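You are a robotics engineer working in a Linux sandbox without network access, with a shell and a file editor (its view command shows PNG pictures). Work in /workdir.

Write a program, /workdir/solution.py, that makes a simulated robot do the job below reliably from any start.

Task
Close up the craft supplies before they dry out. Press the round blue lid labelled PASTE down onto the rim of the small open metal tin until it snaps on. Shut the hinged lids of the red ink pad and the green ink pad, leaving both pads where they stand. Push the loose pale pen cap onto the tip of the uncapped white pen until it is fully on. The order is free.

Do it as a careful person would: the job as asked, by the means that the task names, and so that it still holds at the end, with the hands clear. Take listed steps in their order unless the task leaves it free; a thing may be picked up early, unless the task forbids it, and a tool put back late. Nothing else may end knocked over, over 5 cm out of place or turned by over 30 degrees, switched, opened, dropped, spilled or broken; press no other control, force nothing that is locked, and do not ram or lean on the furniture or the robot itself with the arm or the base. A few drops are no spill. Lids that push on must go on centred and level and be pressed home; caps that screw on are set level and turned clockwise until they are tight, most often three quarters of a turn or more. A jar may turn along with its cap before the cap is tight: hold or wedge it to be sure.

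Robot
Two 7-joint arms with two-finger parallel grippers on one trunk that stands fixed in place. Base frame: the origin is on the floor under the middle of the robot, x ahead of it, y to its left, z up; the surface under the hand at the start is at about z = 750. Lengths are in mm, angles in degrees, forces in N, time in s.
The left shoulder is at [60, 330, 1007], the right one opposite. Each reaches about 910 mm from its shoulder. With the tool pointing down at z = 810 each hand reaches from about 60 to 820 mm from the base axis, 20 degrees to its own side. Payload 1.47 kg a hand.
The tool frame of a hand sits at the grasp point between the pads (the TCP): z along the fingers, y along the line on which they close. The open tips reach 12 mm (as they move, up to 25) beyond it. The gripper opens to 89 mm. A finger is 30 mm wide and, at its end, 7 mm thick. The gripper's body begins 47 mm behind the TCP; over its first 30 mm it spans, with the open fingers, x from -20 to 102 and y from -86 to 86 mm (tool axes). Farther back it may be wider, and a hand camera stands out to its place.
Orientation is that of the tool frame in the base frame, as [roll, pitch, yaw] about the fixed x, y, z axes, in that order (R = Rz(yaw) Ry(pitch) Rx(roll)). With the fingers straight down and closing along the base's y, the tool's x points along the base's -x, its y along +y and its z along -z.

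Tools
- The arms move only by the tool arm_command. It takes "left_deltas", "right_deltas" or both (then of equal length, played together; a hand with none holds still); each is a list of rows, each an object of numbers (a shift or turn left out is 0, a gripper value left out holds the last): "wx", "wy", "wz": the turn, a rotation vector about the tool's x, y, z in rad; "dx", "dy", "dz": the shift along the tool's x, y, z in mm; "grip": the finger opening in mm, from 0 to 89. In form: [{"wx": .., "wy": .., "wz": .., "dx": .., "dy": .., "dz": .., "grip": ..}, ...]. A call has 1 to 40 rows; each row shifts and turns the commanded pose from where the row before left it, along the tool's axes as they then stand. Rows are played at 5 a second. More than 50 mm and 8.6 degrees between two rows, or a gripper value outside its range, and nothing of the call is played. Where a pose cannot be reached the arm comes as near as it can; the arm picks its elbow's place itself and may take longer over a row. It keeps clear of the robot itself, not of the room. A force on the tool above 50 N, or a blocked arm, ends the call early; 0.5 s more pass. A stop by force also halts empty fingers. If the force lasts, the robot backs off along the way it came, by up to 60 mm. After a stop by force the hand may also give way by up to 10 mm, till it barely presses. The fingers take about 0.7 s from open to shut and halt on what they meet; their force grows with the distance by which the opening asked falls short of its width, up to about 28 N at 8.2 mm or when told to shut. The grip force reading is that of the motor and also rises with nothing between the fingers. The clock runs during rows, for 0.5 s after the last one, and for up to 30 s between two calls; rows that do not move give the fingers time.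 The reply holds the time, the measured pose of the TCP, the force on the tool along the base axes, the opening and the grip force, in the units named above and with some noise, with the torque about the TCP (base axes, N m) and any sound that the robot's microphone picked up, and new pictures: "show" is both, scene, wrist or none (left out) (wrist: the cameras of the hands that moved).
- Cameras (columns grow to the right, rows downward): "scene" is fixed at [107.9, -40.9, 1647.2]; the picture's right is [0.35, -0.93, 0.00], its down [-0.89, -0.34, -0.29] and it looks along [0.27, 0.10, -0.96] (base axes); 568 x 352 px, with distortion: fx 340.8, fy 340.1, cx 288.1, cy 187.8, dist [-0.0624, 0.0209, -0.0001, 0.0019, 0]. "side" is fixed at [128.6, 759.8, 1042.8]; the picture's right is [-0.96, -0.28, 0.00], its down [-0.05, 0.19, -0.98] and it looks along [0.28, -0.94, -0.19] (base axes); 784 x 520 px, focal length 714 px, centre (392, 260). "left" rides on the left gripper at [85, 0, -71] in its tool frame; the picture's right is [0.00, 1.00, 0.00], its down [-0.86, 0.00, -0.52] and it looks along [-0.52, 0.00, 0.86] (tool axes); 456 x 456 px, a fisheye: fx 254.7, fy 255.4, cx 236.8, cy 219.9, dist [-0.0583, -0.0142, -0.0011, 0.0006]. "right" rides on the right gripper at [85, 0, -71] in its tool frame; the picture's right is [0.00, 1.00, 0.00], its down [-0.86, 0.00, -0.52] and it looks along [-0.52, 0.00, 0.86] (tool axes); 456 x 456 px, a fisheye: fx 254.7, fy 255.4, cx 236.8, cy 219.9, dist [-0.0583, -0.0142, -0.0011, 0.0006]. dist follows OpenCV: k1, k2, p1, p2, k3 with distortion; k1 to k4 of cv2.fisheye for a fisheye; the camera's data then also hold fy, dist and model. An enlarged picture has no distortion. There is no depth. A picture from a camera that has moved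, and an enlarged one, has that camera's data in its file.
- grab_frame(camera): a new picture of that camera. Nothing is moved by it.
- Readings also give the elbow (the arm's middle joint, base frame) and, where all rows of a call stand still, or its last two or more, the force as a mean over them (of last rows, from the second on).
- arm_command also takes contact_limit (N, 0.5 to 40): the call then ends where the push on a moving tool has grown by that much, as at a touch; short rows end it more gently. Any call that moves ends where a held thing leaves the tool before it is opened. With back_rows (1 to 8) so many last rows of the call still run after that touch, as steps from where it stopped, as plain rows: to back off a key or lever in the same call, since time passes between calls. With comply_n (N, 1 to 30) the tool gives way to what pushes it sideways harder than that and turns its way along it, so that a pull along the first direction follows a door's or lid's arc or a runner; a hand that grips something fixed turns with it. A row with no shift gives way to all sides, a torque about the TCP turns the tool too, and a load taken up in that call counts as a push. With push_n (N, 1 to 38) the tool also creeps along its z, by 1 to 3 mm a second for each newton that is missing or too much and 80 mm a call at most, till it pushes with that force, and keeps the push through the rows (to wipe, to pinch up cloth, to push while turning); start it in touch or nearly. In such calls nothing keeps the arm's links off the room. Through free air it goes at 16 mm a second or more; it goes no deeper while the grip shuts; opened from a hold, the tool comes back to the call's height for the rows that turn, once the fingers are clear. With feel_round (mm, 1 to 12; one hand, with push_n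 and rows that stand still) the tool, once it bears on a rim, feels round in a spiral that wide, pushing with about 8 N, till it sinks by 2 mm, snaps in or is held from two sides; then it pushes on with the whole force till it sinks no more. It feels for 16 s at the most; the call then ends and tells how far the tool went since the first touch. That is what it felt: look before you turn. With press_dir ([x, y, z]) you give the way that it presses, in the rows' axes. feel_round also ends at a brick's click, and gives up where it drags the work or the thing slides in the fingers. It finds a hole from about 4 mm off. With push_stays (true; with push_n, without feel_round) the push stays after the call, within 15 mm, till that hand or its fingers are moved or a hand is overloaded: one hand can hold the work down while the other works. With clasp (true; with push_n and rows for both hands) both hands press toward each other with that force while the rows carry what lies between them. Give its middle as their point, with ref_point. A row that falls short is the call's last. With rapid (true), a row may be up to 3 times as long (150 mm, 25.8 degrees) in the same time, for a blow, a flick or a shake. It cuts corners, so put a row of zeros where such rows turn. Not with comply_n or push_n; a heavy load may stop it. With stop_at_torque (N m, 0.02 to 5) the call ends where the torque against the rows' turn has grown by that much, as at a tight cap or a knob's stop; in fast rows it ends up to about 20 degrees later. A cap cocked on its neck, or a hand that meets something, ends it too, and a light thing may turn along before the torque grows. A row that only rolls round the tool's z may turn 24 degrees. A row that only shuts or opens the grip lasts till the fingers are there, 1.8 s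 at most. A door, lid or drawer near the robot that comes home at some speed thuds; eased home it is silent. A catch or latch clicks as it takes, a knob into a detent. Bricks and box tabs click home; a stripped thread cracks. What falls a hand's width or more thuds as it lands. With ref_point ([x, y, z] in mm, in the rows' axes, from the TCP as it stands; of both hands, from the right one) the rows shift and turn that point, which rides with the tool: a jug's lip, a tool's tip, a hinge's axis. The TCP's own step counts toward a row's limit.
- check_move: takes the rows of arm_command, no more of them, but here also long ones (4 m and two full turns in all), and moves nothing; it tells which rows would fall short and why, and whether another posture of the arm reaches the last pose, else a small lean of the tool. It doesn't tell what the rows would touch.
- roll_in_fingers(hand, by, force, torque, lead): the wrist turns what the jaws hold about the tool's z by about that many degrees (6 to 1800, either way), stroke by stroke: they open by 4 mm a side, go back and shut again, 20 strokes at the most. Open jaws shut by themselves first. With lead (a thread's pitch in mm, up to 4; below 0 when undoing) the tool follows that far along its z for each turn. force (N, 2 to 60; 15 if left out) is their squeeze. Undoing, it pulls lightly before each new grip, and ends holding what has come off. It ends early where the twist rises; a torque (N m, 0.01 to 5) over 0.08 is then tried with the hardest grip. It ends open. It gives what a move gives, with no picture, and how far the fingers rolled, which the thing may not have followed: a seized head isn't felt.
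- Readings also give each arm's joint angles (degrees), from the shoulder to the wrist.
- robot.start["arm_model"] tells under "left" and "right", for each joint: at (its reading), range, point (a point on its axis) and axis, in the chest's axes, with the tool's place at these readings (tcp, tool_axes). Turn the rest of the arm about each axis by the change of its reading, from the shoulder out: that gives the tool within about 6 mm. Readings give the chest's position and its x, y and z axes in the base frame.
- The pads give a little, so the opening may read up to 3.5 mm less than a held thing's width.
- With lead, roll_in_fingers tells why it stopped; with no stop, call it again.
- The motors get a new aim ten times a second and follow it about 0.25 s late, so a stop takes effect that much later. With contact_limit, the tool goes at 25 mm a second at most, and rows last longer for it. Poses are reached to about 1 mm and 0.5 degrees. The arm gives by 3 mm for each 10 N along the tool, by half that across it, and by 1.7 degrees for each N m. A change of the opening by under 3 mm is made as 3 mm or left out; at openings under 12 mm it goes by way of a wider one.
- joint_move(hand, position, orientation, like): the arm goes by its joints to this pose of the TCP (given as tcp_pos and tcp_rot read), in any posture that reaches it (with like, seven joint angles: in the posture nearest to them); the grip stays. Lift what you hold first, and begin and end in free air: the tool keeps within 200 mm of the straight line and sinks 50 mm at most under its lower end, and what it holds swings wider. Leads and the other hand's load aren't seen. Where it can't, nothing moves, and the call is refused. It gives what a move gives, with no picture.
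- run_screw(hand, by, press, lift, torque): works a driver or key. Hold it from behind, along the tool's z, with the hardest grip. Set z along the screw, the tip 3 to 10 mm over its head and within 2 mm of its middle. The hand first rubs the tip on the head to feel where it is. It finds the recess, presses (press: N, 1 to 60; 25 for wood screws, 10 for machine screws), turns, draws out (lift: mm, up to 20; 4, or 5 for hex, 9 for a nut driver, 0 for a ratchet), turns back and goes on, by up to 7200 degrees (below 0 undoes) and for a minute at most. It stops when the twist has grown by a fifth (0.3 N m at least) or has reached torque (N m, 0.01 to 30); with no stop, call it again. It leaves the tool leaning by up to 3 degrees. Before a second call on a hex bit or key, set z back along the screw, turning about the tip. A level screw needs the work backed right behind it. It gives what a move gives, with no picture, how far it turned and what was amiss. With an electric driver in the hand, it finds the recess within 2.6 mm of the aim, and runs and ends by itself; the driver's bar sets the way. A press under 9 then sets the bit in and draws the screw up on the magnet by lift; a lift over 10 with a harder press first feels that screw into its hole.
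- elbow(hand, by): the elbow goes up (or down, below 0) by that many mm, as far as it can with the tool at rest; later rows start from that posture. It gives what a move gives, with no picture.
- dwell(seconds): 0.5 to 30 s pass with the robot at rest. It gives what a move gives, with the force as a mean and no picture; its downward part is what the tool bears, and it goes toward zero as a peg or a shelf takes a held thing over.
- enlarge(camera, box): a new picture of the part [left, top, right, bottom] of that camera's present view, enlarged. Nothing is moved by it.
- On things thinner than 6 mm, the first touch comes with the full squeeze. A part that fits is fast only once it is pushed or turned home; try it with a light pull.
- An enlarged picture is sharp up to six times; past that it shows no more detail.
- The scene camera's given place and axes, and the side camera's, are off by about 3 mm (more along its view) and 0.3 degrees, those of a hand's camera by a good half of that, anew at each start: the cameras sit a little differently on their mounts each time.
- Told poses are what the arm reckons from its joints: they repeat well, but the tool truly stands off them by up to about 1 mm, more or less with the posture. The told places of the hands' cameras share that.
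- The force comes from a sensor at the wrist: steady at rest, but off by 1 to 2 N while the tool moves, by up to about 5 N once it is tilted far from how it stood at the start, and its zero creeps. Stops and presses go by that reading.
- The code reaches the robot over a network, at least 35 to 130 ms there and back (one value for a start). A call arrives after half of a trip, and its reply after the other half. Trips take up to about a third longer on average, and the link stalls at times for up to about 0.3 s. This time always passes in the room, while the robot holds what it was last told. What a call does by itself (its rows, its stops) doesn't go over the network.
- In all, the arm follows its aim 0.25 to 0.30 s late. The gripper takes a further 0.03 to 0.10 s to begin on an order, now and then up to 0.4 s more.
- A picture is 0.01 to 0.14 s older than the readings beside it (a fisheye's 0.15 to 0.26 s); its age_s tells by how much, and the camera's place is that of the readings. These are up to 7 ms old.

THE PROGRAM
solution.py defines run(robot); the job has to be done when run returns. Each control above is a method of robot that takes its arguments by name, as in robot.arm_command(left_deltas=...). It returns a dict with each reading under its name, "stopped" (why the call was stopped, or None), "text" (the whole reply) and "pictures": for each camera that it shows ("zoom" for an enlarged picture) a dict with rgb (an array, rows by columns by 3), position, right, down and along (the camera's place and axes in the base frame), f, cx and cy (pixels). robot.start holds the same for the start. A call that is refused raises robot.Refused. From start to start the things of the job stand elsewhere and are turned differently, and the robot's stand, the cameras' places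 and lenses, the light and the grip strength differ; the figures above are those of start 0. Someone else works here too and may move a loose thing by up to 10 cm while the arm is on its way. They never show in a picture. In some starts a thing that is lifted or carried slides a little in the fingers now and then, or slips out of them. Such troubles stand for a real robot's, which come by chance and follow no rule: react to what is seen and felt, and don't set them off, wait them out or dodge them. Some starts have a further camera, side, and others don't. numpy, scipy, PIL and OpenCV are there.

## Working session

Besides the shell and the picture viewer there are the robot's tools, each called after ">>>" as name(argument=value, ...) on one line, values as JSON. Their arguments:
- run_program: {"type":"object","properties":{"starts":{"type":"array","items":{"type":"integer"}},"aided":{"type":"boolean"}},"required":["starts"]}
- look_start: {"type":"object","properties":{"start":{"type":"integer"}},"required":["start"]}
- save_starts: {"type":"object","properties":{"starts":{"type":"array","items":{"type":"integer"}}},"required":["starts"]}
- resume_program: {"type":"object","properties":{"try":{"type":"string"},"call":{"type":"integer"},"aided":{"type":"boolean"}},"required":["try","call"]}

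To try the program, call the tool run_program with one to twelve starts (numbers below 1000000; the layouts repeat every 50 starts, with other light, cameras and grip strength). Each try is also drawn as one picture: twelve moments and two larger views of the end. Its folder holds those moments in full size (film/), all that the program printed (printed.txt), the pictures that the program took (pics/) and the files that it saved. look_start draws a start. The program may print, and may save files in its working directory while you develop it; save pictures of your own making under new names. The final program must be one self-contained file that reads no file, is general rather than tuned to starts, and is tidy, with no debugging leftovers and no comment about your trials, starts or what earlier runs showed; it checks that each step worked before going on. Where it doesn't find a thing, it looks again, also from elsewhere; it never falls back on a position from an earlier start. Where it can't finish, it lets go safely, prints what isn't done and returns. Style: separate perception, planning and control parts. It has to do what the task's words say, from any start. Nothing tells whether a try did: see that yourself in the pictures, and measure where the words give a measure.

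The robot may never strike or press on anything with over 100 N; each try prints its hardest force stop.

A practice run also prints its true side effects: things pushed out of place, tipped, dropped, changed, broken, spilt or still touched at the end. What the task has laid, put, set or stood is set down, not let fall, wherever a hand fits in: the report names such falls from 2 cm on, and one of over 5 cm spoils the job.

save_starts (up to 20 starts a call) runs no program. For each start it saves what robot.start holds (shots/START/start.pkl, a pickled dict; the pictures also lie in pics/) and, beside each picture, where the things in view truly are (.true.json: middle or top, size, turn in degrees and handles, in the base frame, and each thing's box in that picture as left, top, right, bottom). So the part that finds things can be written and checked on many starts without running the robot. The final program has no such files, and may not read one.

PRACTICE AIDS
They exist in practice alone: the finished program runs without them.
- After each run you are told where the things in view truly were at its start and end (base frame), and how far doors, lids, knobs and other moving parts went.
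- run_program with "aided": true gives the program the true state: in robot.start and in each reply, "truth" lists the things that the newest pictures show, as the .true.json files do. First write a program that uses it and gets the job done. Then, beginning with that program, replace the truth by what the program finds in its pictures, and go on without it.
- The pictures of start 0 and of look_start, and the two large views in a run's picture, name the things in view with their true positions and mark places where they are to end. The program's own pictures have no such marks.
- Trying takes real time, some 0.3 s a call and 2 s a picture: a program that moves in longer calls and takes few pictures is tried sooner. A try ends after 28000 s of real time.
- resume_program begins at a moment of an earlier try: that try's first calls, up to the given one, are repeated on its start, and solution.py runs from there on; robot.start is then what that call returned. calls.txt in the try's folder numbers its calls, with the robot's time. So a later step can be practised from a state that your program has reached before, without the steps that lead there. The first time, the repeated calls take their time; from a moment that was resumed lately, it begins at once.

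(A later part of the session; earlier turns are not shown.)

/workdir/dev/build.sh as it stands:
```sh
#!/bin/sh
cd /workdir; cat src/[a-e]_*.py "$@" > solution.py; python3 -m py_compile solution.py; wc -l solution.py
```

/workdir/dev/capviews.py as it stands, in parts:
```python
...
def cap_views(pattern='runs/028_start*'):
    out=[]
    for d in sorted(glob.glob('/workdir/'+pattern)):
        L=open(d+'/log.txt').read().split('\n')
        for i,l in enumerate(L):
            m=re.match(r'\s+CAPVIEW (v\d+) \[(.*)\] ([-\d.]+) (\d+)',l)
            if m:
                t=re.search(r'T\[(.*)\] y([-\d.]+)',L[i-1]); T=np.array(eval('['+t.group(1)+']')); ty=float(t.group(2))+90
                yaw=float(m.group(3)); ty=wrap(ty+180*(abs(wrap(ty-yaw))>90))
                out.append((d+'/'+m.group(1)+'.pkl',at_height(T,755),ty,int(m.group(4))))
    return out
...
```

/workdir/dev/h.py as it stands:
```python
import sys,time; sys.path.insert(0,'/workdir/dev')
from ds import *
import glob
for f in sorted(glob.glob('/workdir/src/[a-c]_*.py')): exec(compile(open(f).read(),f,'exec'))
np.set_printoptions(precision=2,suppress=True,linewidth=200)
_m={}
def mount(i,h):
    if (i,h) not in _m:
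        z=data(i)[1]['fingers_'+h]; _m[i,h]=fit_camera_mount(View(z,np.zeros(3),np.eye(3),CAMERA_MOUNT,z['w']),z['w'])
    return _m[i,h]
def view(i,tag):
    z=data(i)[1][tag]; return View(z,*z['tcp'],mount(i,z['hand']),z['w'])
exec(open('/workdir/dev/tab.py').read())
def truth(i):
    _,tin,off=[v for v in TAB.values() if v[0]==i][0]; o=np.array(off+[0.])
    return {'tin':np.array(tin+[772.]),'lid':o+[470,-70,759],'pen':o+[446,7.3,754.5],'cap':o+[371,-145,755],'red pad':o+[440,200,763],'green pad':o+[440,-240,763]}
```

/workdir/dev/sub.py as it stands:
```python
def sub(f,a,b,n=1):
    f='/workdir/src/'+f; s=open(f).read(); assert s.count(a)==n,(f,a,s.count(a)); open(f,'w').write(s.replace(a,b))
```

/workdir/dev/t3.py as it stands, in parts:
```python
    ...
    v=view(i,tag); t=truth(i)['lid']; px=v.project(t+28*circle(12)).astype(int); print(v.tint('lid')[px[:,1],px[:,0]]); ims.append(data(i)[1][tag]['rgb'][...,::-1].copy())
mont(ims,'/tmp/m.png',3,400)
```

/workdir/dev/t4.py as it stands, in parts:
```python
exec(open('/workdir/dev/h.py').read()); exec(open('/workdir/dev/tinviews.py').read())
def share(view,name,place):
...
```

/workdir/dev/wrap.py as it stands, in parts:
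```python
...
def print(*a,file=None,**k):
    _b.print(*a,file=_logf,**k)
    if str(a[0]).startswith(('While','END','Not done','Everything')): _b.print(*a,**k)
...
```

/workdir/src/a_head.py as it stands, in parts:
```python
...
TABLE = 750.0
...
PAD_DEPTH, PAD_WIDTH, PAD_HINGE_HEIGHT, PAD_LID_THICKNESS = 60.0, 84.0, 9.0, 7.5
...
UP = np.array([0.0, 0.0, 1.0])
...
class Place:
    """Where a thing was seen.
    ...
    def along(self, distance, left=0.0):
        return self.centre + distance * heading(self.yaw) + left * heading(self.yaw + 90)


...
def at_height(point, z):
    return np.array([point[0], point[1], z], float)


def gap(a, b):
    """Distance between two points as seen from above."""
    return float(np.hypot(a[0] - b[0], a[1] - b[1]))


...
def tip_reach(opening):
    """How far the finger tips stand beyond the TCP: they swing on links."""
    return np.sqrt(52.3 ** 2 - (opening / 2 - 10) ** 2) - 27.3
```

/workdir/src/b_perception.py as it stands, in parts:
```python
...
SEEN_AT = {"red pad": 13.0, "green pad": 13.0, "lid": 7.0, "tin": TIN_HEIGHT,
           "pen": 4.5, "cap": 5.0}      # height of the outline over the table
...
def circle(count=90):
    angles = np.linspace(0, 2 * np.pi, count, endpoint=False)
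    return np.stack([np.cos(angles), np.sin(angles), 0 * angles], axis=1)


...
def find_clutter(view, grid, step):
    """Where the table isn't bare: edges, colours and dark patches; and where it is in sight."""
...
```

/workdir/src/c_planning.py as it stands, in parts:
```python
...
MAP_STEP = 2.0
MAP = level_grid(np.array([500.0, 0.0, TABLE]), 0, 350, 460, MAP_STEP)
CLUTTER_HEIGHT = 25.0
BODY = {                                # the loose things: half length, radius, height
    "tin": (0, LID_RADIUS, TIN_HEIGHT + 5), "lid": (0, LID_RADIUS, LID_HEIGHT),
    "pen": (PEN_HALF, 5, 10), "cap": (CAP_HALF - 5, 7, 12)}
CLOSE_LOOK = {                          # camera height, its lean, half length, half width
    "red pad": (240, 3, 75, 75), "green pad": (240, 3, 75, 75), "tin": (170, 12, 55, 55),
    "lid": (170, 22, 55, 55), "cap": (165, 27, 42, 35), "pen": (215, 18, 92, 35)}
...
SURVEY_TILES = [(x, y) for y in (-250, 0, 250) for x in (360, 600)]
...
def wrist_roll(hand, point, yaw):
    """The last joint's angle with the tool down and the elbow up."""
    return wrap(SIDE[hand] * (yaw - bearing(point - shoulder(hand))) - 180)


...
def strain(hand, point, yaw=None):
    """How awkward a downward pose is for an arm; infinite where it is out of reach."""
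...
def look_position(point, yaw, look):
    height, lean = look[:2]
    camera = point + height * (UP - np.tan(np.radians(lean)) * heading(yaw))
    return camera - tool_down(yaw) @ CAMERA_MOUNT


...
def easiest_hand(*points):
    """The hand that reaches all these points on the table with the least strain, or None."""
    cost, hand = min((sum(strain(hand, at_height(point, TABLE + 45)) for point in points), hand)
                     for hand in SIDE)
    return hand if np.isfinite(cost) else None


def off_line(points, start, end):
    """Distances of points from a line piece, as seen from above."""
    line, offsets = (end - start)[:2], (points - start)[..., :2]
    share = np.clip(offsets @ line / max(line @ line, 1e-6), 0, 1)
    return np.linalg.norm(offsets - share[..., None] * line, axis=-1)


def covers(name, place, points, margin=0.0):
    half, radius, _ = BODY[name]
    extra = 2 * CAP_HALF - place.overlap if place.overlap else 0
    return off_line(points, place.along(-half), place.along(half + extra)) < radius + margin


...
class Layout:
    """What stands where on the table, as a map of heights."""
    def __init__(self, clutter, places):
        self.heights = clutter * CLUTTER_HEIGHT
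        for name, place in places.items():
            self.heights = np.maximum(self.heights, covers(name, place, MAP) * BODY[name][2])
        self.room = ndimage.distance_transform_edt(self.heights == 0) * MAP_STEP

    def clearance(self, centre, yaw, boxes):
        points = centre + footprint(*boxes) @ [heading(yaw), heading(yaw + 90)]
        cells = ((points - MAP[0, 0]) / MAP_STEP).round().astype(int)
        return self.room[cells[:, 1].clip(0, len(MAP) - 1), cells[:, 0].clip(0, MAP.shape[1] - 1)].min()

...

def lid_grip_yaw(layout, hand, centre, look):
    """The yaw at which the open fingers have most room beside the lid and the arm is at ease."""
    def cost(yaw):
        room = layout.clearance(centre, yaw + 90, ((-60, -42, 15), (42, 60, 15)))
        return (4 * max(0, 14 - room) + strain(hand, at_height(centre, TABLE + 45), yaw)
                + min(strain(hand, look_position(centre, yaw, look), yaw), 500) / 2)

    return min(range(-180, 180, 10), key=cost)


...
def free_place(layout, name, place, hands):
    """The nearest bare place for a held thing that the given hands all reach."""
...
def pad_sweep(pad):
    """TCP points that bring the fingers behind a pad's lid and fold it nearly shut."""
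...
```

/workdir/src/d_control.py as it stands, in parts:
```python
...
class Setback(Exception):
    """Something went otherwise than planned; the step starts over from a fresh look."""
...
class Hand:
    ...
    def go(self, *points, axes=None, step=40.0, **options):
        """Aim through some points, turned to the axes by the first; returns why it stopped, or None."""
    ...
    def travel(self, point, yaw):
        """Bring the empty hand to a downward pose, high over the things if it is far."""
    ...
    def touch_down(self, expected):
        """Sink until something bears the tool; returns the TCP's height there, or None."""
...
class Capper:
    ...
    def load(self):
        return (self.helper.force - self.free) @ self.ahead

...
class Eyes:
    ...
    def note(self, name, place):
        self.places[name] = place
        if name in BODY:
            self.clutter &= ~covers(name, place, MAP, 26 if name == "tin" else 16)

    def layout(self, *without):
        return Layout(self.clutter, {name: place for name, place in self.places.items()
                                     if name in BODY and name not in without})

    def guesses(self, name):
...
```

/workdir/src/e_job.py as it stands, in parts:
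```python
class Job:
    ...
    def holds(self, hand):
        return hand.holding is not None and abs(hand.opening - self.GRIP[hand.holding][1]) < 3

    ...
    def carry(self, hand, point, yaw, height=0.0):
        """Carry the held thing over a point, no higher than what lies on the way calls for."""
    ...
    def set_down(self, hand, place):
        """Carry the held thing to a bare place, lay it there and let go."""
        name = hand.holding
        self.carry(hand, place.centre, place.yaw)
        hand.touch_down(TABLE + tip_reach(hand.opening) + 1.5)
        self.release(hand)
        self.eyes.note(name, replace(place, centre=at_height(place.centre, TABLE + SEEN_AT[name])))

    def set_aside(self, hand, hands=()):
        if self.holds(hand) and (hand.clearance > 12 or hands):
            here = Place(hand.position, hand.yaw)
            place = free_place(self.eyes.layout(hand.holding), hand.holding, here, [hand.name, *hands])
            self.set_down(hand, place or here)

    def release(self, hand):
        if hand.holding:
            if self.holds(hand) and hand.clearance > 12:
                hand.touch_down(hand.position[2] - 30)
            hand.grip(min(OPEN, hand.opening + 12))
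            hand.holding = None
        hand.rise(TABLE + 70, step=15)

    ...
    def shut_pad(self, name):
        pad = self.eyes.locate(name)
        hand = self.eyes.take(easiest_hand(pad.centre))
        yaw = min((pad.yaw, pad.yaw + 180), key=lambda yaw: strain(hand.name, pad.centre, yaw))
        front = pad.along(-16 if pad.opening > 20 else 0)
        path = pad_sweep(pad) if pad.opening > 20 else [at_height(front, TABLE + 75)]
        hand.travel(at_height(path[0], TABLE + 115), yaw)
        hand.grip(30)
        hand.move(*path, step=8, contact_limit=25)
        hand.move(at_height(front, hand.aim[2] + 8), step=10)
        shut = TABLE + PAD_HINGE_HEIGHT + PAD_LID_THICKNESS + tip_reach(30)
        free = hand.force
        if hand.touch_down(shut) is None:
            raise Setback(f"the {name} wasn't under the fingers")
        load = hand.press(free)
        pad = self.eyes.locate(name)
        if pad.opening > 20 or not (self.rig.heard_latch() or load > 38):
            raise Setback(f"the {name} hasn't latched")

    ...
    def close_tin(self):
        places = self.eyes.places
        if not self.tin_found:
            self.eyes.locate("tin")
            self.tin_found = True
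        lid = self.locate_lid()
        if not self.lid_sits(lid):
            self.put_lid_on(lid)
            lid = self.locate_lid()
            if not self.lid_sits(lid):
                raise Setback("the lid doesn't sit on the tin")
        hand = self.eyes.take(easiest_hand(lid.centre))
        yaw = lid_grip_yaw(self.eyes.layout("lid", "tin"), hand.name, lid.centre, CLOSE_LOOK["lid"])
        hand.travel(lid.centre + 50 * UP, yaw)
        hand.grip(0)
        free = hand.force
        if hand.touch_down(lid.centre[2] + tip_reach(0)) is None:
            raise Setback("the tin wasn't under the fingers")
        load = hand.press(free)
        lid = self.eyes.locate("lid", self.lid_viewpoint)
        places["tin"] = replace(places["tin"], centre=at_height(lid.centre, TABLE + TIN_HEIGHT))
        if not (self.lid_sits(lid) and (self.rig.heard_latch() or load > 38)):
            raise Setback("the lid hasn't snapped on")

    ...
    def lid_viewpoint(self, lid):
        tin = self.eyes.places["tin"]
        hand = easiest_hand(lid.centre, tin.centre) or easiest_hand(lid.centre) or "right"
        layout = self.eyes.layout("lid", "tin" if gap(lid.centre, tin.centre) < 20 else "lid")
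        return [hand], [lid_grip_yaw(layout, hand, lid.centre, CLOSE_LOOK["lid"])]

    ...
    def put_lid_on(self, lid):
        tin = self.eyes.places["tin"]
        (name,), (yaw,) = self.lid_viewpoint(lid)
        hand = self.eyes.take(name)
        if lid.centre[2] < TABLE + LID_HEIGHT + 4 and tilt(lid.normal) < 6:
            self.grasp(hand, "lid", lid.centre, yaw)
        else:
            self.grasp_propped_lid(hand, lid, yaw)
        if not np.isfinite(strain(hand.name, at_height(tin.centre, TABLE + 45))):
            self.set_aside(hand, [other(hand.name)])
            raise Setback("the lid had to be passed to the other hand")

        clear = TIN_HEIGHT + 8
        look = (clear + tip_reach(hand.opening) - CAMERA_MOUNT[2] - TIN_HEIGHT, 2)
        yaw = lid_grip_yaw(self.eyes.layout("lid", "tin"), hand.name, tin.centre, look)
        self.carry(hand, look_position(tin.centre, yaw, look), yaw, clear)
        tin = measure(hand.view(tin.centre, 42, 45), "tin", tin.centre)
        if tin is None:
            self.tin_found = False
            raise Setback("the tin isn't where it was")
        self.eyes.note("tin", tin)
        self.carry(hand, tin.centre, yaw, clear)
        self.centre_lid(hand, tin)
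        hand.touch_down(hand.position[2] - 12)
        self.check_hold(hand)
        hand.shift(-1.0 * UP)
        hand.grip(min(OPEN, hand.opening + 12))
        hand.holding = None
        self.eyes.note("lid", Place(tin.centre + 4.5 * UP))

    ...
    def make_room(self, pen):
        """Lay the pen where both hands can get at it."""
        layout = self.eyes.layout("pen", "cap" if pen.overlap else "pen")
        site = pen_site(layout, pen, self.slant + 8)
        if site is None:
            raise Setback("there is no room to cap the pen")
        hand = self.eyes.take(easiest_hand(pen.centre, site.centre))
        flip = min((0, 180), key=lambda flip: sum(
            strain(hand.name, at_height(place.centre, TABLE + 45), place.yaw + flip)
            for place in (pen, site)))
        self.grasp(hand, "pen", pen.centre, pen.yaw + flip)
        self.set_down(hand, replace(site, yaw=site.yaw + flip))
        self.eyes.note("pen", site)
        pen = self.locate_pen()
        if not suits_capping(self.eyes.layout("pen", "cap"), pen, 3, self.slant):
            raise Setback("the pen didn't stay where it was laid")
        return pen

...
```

```bash
cd /workdir && python3 - <<'E'
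exec(open('/workdir/dev/sub.py').read())
C='c_planning.py'
sub(C,'''        for name, place in places.items():
            self.heights = np.maximum(self.heights, covers(name, place, MAP) * BODY[name][2])
''','''        for name, place in places.items():
            if name in BODY:
                self.heights = np.maximum(self.heights, covers(name, place, MAP) * BODY[name][2])
            elif place.opening > PAD_AJAR:
                self.heights[off_line(MAP, place.centre, place.centre) < 65] = OPEN_PAD_HEIGHT
''')
sub(C,'CLUTTER_HEIGHT = 25.0\n','''CLUTTER_HEIGHT = 25.0
OPEN_PAD_HEIGHT = PAD_HINGE_HEIGHT + PAD_DEPTH + 3
PAD_AJAR = 20.0                         # a pad's lid beyond this angle has to be folded over
''')
sub(C,'''def lid_grip_yaw(layout, hand, centre, look):
    """The yaw at which the open fingers have most room beside the lid and the arm is at ease."""
    def cost(yaw):
        room = layout.clearance(centre, yaw + 90, ((-60, -42, 15), (42, 60, 15)))
        return (4 * max(0, 14 - room) + strain(hand, at_height(centre, TABLE + 45), yaw)
                + min(strain(hand, look_position(centre, yaw, look), yaw), 500) / 2)

    return min(range(-180, 180, 10), key=cost)
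''','''def lid_yaw_cost(layout, hand, centre, look, yaw):
    """Low where the open fingers have room beside the lid and the arm is at ease."""
    room = layout.clearance(centre, yaw + 90, ((-60, -42, 15), (42, 60, 15)))
    return (4 * max(0, 14 - room) + strain(hand, at_height(centre, TABLE + 45), yaw)
            + min(strain(hand, look_position(centre, yaw, look), yaw), 500) / 2)


def lid_grip_yaw(layout, hand, centre):
    return min(range(-180, 180, 10),
               key=lambda yaw: lid_yaw_cost(layout, hand, centre, CLOSE_LOOK["lid"], yaw))


def lid_carry_yaw(layout, hand, start, tin, look):
    """The yaw for laying the lid on the tin.

    While the camera looks at the tin the lid waits beside it: over bare table, not past the edge.
    """
    def cost(yaw):
        wait = look_position(tin.centre, yaw, look)
        room = layout.clearance(wait, yaw, ((0, 0, 0),))
        return (lid_yaw_cost(layout, hand, tin.centre, look, yaw) + strain(hand, start, yaw)
                + max(0, 60 - room) + gap(start, wait) / 5)

    return min(range(-180, 180, 10), key=cost)
''')
D='d_control.py'
sub(D,'''        return Layout(self.clutter, {name: place for name, place in self.places.items()
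                                     if name in BODY and name not in without})
''','''        return Layout(self.clutter, {name: place for name, place in self.places.items()
                                     if name not in without})
''')
J='e_job.py'
sub(J,'''        yaw = lid_grip_yaw(self.eyes.layout("lid", "tin"), hand.name, lid.centre, CLOSE_LOOK["lid"])
        hand.travel(lid.centre + 50 * UP, yaw)
''','''        yaw = lid_grip_yaw(self.eyes.layout("lid", "tin"), hand.name, lid.centre)
        hand.travel(lid.centre + 50 * UP, yaw)
''')
sub(J,'[lid_grip_yaw(layout, hand, lid.centre, CLOSE_LOOK["lid"])]','[lid_grip_yaw(layout, hand, lid.centre)]')
sub(J,'yaw = lid_grip_yaw(self.eyes.layout("lid", "tin"), hand.name, tin.centre, look)','yaw = lid_carry_yaw(self.eyes.layout("lid", "tin"), hand.name, hand.position, tin, look)')
sub(J,'''        front = pad.along(-16 if pad.opening > 20 else 0)
        path = pad_sweep(pad) if pad.opening > 20 else [at_height(front, TABLE + 75)]
''','''        front = pad.along(-16 if pad.opening > PAD_AJAR else 0)
        path = pad_sweep(pad) if pad.opening > PAD_AJAR else [at_height(front, TABLE + 75)]
''')
sub(J,'if pad.opening > 20 or not','if pad.opening > PAD_AJAR or not')
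sub(J,'''        """Carry the held thing to a bare place, lay it there and let go."""
        name = hand.holding
        self.carry(hand, place.centre, place.yaw)
        hand.touch_down(TABLE + tip_reach(hand.opening) + 1.5)
        self.release(hand)
        self.eyes.note(name, replace(place, centre=at_height(place.centre, TABLE + SEEN_AT[name])))

    def set_aside(self, hand, hands=()):
        if self.holds(hand) and (hand.clearance > 12 or hands):
            here = Place(hand.position, hand.yaw)
            place = free_place(self.eyes.layout(hand.holding), hand.holding, here, [hand.name, *hands])
            self.set_down(hand, place or here)
''','''        """Carry the held thing to a bare place and lay it there; False if the place is taken."""
        name = hand.holding
        self.carry(hand, place.centre, place.yaw)
        hand.touch_down(TABLE + tip_reach(hand.opening) + 1.5)
        if hand.clearance > 15:
            self.eyes.clutter |= covers(name, place, MAP, 15)
            return False
        self.release(hand)
        self.eyes.note(name, replace(place, centre=at_height(place.centre, TABLE + SEEN_AT[name])))
        return True

    def set_aside(self, hand, hands=()):
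        """Lay what a hand has lifted on the nearest bare place, in reach of these hands too."""
        name = hand.holding
        if self.holds(hand) and (hand.clearance > 12 or hands):
            for _ in range(4):
                here = Place(hand.position, hand.yaw)
                place = free_place(self.eyes.layout(name), name, here, [hand.name, *hands])
                if self.set_down(hand, place or here):
                    return
''')
sub(J,'''        self.set_down(hand, replace(site, yaw=site.yaw + flip))
''','''        if not self.set_down(hand, replace(site, yaw=site.yaw + flip)):
            raise Setback("something lies where the pen was to go")
''')
E
cat > dev/yawtest.py <<'E'
exec(open('/workdir/dev/h.py').read()); exec(open('/workdir/dev/capviews.py').read())
def clutter_of(d):
    L=open(d+'/log.txt').read().split('\n')
    ns=[]
    for l in L:
        if 'LEADS' in l: break
        m=re.match(r'#(\d+) .*look<survey',l)
        if m: ns.append(int(m.group(1)))
    if len(ns)!=6: return None
    vs=sorted(int(os.path.basename(f)[1:-4]) for f in glob.glob(d+'/v*.pkl'))
    cl=np.ones(MAP.shape[:2],bool); nearest=np.full(MAP.shape[:2],np.inf)
    for n,(x,y) in zip(ns,SURVEY_TILES):
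        k=n+2 if (n+2 in vs and n+1 in vs) else n+1
        v=load(d+'/v%03d.pkl'%k); t=np.array([x,y,TABLE]); c,s=find_clutter(v,MAP,MAP_STEP)
        dist=np.where(s,off_line(MAP,t,t),np.inf); cl=np.where(dist<nearest,c,cl); nearest=np.minimum(nearest,dist)
    return cl
done=set(); tiles=[]
for d in sorted(glob.glob('/workdir/runs/0[23]*_start*'))[::-1]:
    i=int(d.split('start')[1])%50
    if i in done or not os.path.exists(d+'/log.txt'): continue
    try: cl=clutter_of(d)
    except Exception as e: cl=None
    if cl is None: continue
    done.add(i); T=truth(i)
    P={'tin':Place(T['tin']),'lid':Place(T['lid']),'pen':Place(T['pen'],-102 if 0 else 78),'cap':Place(T['cap'],90)}
    for n,p in P.items(): cl&=~covers(n,p,MAP,26 if n=='tin' else 16)
    lay=Layout(cl,{n:p for n,p in P.items() if n in('pen','cap')})
    hand=easiest_hand(T['lid'],T['tin']); start=at_height(T['lid'],771)
    look=(30+tip_reach(68)+71-22,2)
    g=lid_grip_yaw(Layout(cl,{n:p for n,p in P.items() if n!='lid'}),hand,T['lid'])
    y=lid_carry_yaw(lay,hand,start,P['tin'],look); w=look_position(T['tin'],y,look)
    print(i,hand,T['tin'][:2],'grip',g,'yaw',y,'wait',w[:2].round(),'room %.0f'%lay.clearance(w,y,((0,0,0),)),'fing %.0f'%lay.clearance(T['tin'],y+90,((-60,-42,15),(42,60,15))),
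      'rolls %.0f %.0f %.0f %.0f'%(wrist_roll(hand,start,g),wrist_roll(hand,start,y),wrist_roll(hand,w,y),wrist_roll(hand,T['tin'],y)),'strain %.0f %.0f'%(strain(hand,w,y),strain(hand,at_height(T['tin'],795),y)))
    im=np.dstack([255-(lay.heights>0)*150]*3).astype(np.uint8).copy()
    px=lambda p: tuple(((p-MAP[0,0])/MAP_STEP)[:2].round().astype(int).tolist())
    cv2.circle(im,px(T['tin']),15,(0,160,0),2); cv2.circle(im,px(w),17,(255,0,0),2); cv2.circle(im,px(start),17,(255,0,0),1); cv2.line(im,px(start),px(w),(255,0,0)); cv2.putText(im,str(i),(5,25),0,0.9,(0,0,255),2)
    tiles.append(cv2.resize(im,None,fx=.5,fy=.5,interpolation=cv2.INTER_AREA))
while len(tiles)%9: tiles.append(tiles[0]*0)
cv2.imwrite('/tmp/m.png',np.vstack([np.hstack(tiles[k:k+9]) for k in range(0,len(tiles),9)]))
E
python3 dev/yawtest.py
```

```text
5 right [252. 144.] grip -60 yaw -60 wait [293.  73.] room 62 fing 0 rolls -84 -84 -60 -52 strain 11 12
3 right [299.  20.] grip -60 yaw -50 wait [351. -42.] room 60 fing 0 rolls -88 -98 -85 -74 strain 11 11
18 left [452. 239.] grip 120 yaw 100 wait [438. 319.] room 94 fing 16 rolls -12 -32 -78 -67 strain 10 10
13 right [269.   2.] grip -60 yaw 10 wait [349.  16.] room 35 fing 19 rolls -90 -160 -140 -132 strain 15 13
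10 right [595. -27.] grip -60 yaw -150 wait [524. -68.] room 58 fing 46 rolls -88 2 -1 -0 strain 9 11
1 left [351. 189.] grip 120 yaw -90 wait [351. 107.] room 67 fing 0 rolls -16 134 127 116 strain 12 19
19 right [612.  25.] grip -60 yaw -120 wait [571. -46.] room 70 fing 55 rolls -88 -28 -31 -27 strain 12 14
12 right [630. -51.] grip -60 yaw -160 wait [553. -79.] room 83 fing 32 rolls -88 12 7 6 strain 10 11
28 right [647. -82.] grip 120 yaw 170 wait [567. -68.] room 57 fing 20 rolls 89 39 37 33 strain 12 13
24 right [638. -17.] grip -60 yaw -170 wait [558. -31.] room 68 fing 23 rolls -86 24 21 18 strain 11 14
17 left [393.  82.] grip 120 yaw -100 wait [379.   2.] room 6 fing 20 rolls -12 128 126 117 strain 14 13
29 right [472.  53.] grip 120 yaw -70 wait [500. -24.] room 16 fing 17 rolls 87 -83 -75 -67 strain 13 13
23 left [353. 193.] grip 120 yaw -90 wait [353. 111.] room 66 fing 0 rolls -16 134 127 115 strain 12 19
4 left [439.  79.] grip 120 yaw -80 wait [453.  -1.] room 6 fing 18 rolls -16 144 140 134 strain 16 14
22 right [624.  -3.] grip -60 yaw -160 wait [547. -31.] room 80 fing 30 rolls -83 17 12 10 strain 11 12
21 right [612.  -5.] grip 120 yaw -120 wait [571. -76.] room 65 fing 49 rolls 87 -33 -34 -30 strain 12 13
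16 left [425.  91.] grip 120 yaw -170 wait [345.  77.] room 61 fing 0 rolls -16 54 52 43 strain 9 9
15 right [585. -21.] grip 120 yaw -110 wait [557. -98.] room 62 fing 34 rolls 87 -43 -45 -40 strain 12 13
9 left [545. 152.] grip 120 yaw -100 wait [531.  72.] room 13 fing 14 rolls -23 117 109 100 strain 15 14
8 left [602.  64.] grip 120 yaw -110 wait [574. -13.] room 62 fing 48 rolls -16 114 104 96 strain 16 15
6 right [679. -83.] grip 120 yaw -160 wait [ 602. -111.] room 88 fing 49 rolls 87 7 2 2 strain 10 18
2 right [624. -34.] grip -60 yaw -160 wait [547. -62.] room 66 fing 48 rolls -88 12 9 8 strain 10 12
14 right [661. -23.] grip -60 yaw -160 wait [584. -51.] room 83 fing 64 rolls -88 12 8 7 strain 11 22
11 left [627.  13.] grip 120 yaw -120 wait [586. -58.] room 55 fing 30 rolls -19 101 96 89 strain 16 16
7 right [309. -21.] grip -60 yaw -10 wait [389. -35.] room 40 fing 10 rolls -88 -138 -128 -119 strain 14 12
39 right [302. 165.] grip -60 yaw 0 wait [384. 165.] room 43 fing 12 rolls -83 -143 -123 -116 strain 23 22
36 left [359. 154.] grip 120 yaw 0 wait [441. 154.] room 49 fing 16 rolls -23 -143 -155 -150 strain 22 18
32 left [320.  80.] grip 120 yaw 10 wait [400.  94.] room 53 fing 18 rolls -16 -126 -135 -126 strain 14 12
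26 left [690.  85.] grip 120 yaw -180 wait [608.  85.] room 61 fing 24 rolls -23 37 24 21 strain 12 24
20 right [698. -84.] grip -60 yaw -180 wait [616. -84.] room 64 fing 23 rolls -88 32 24 21 strain 12 28
27 right [541. -33.] grip -60 yaw -150 wait [470. -74.] room 65 fing 41 rolls -84 6 2 2 strain 8 10
25 left [710.  57.] grip 120 yaw -120 wait [669. -14.] room 108 fing 14 rolls -19 101 89 83 strain 39 42
```

View /tmp/m.png

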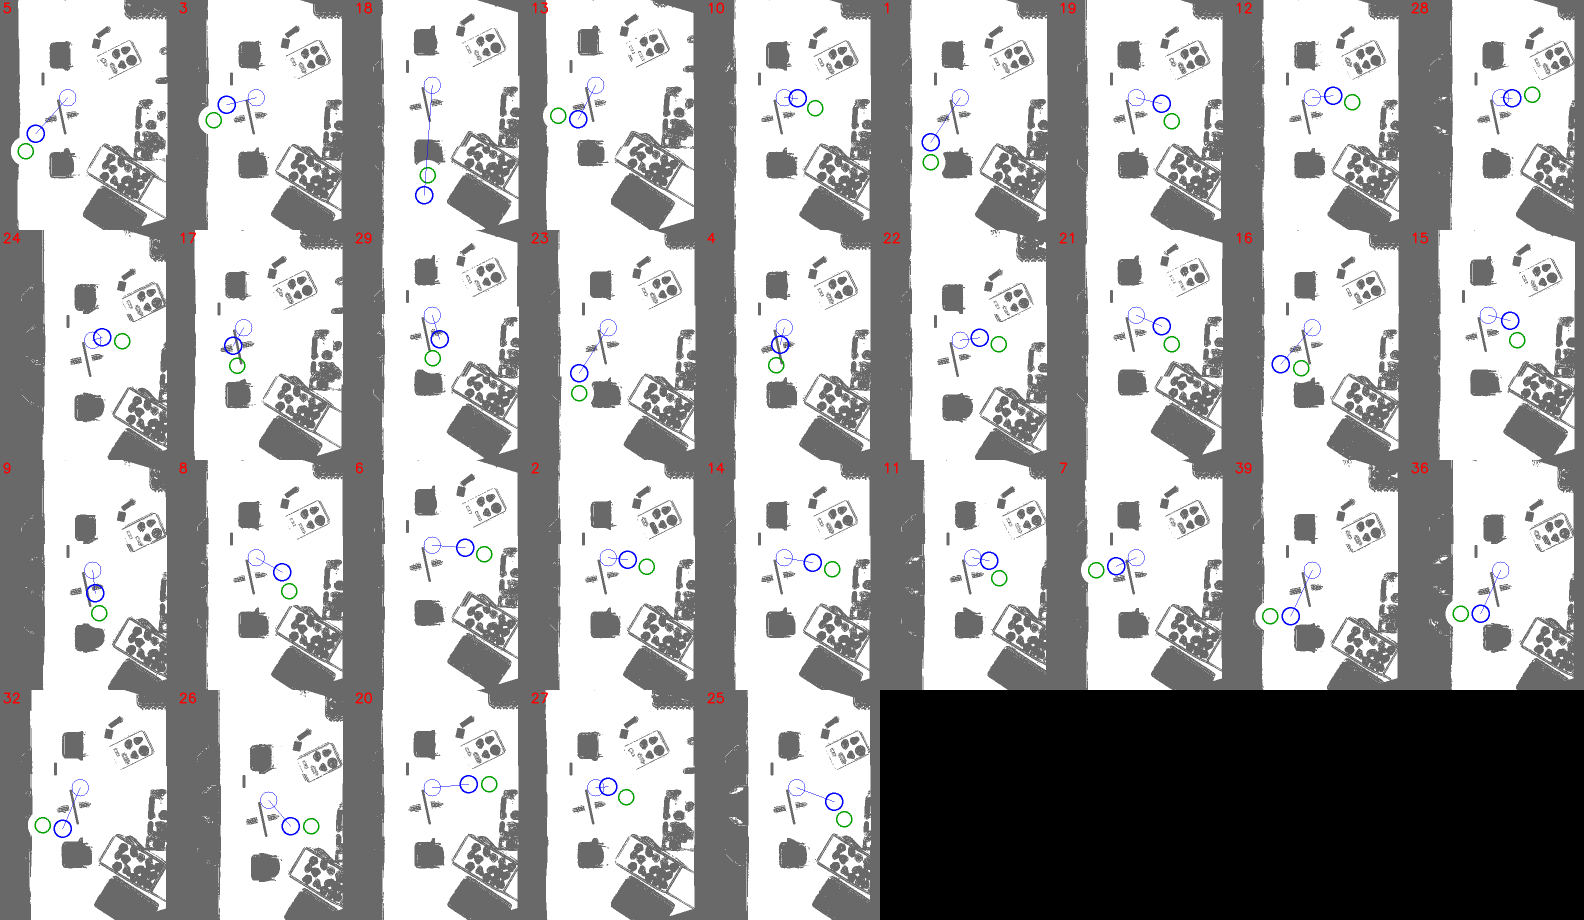

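```bash
cd /workdir && dev/build.sh dev/wrap.py
```

```text
1562 solution.py
```

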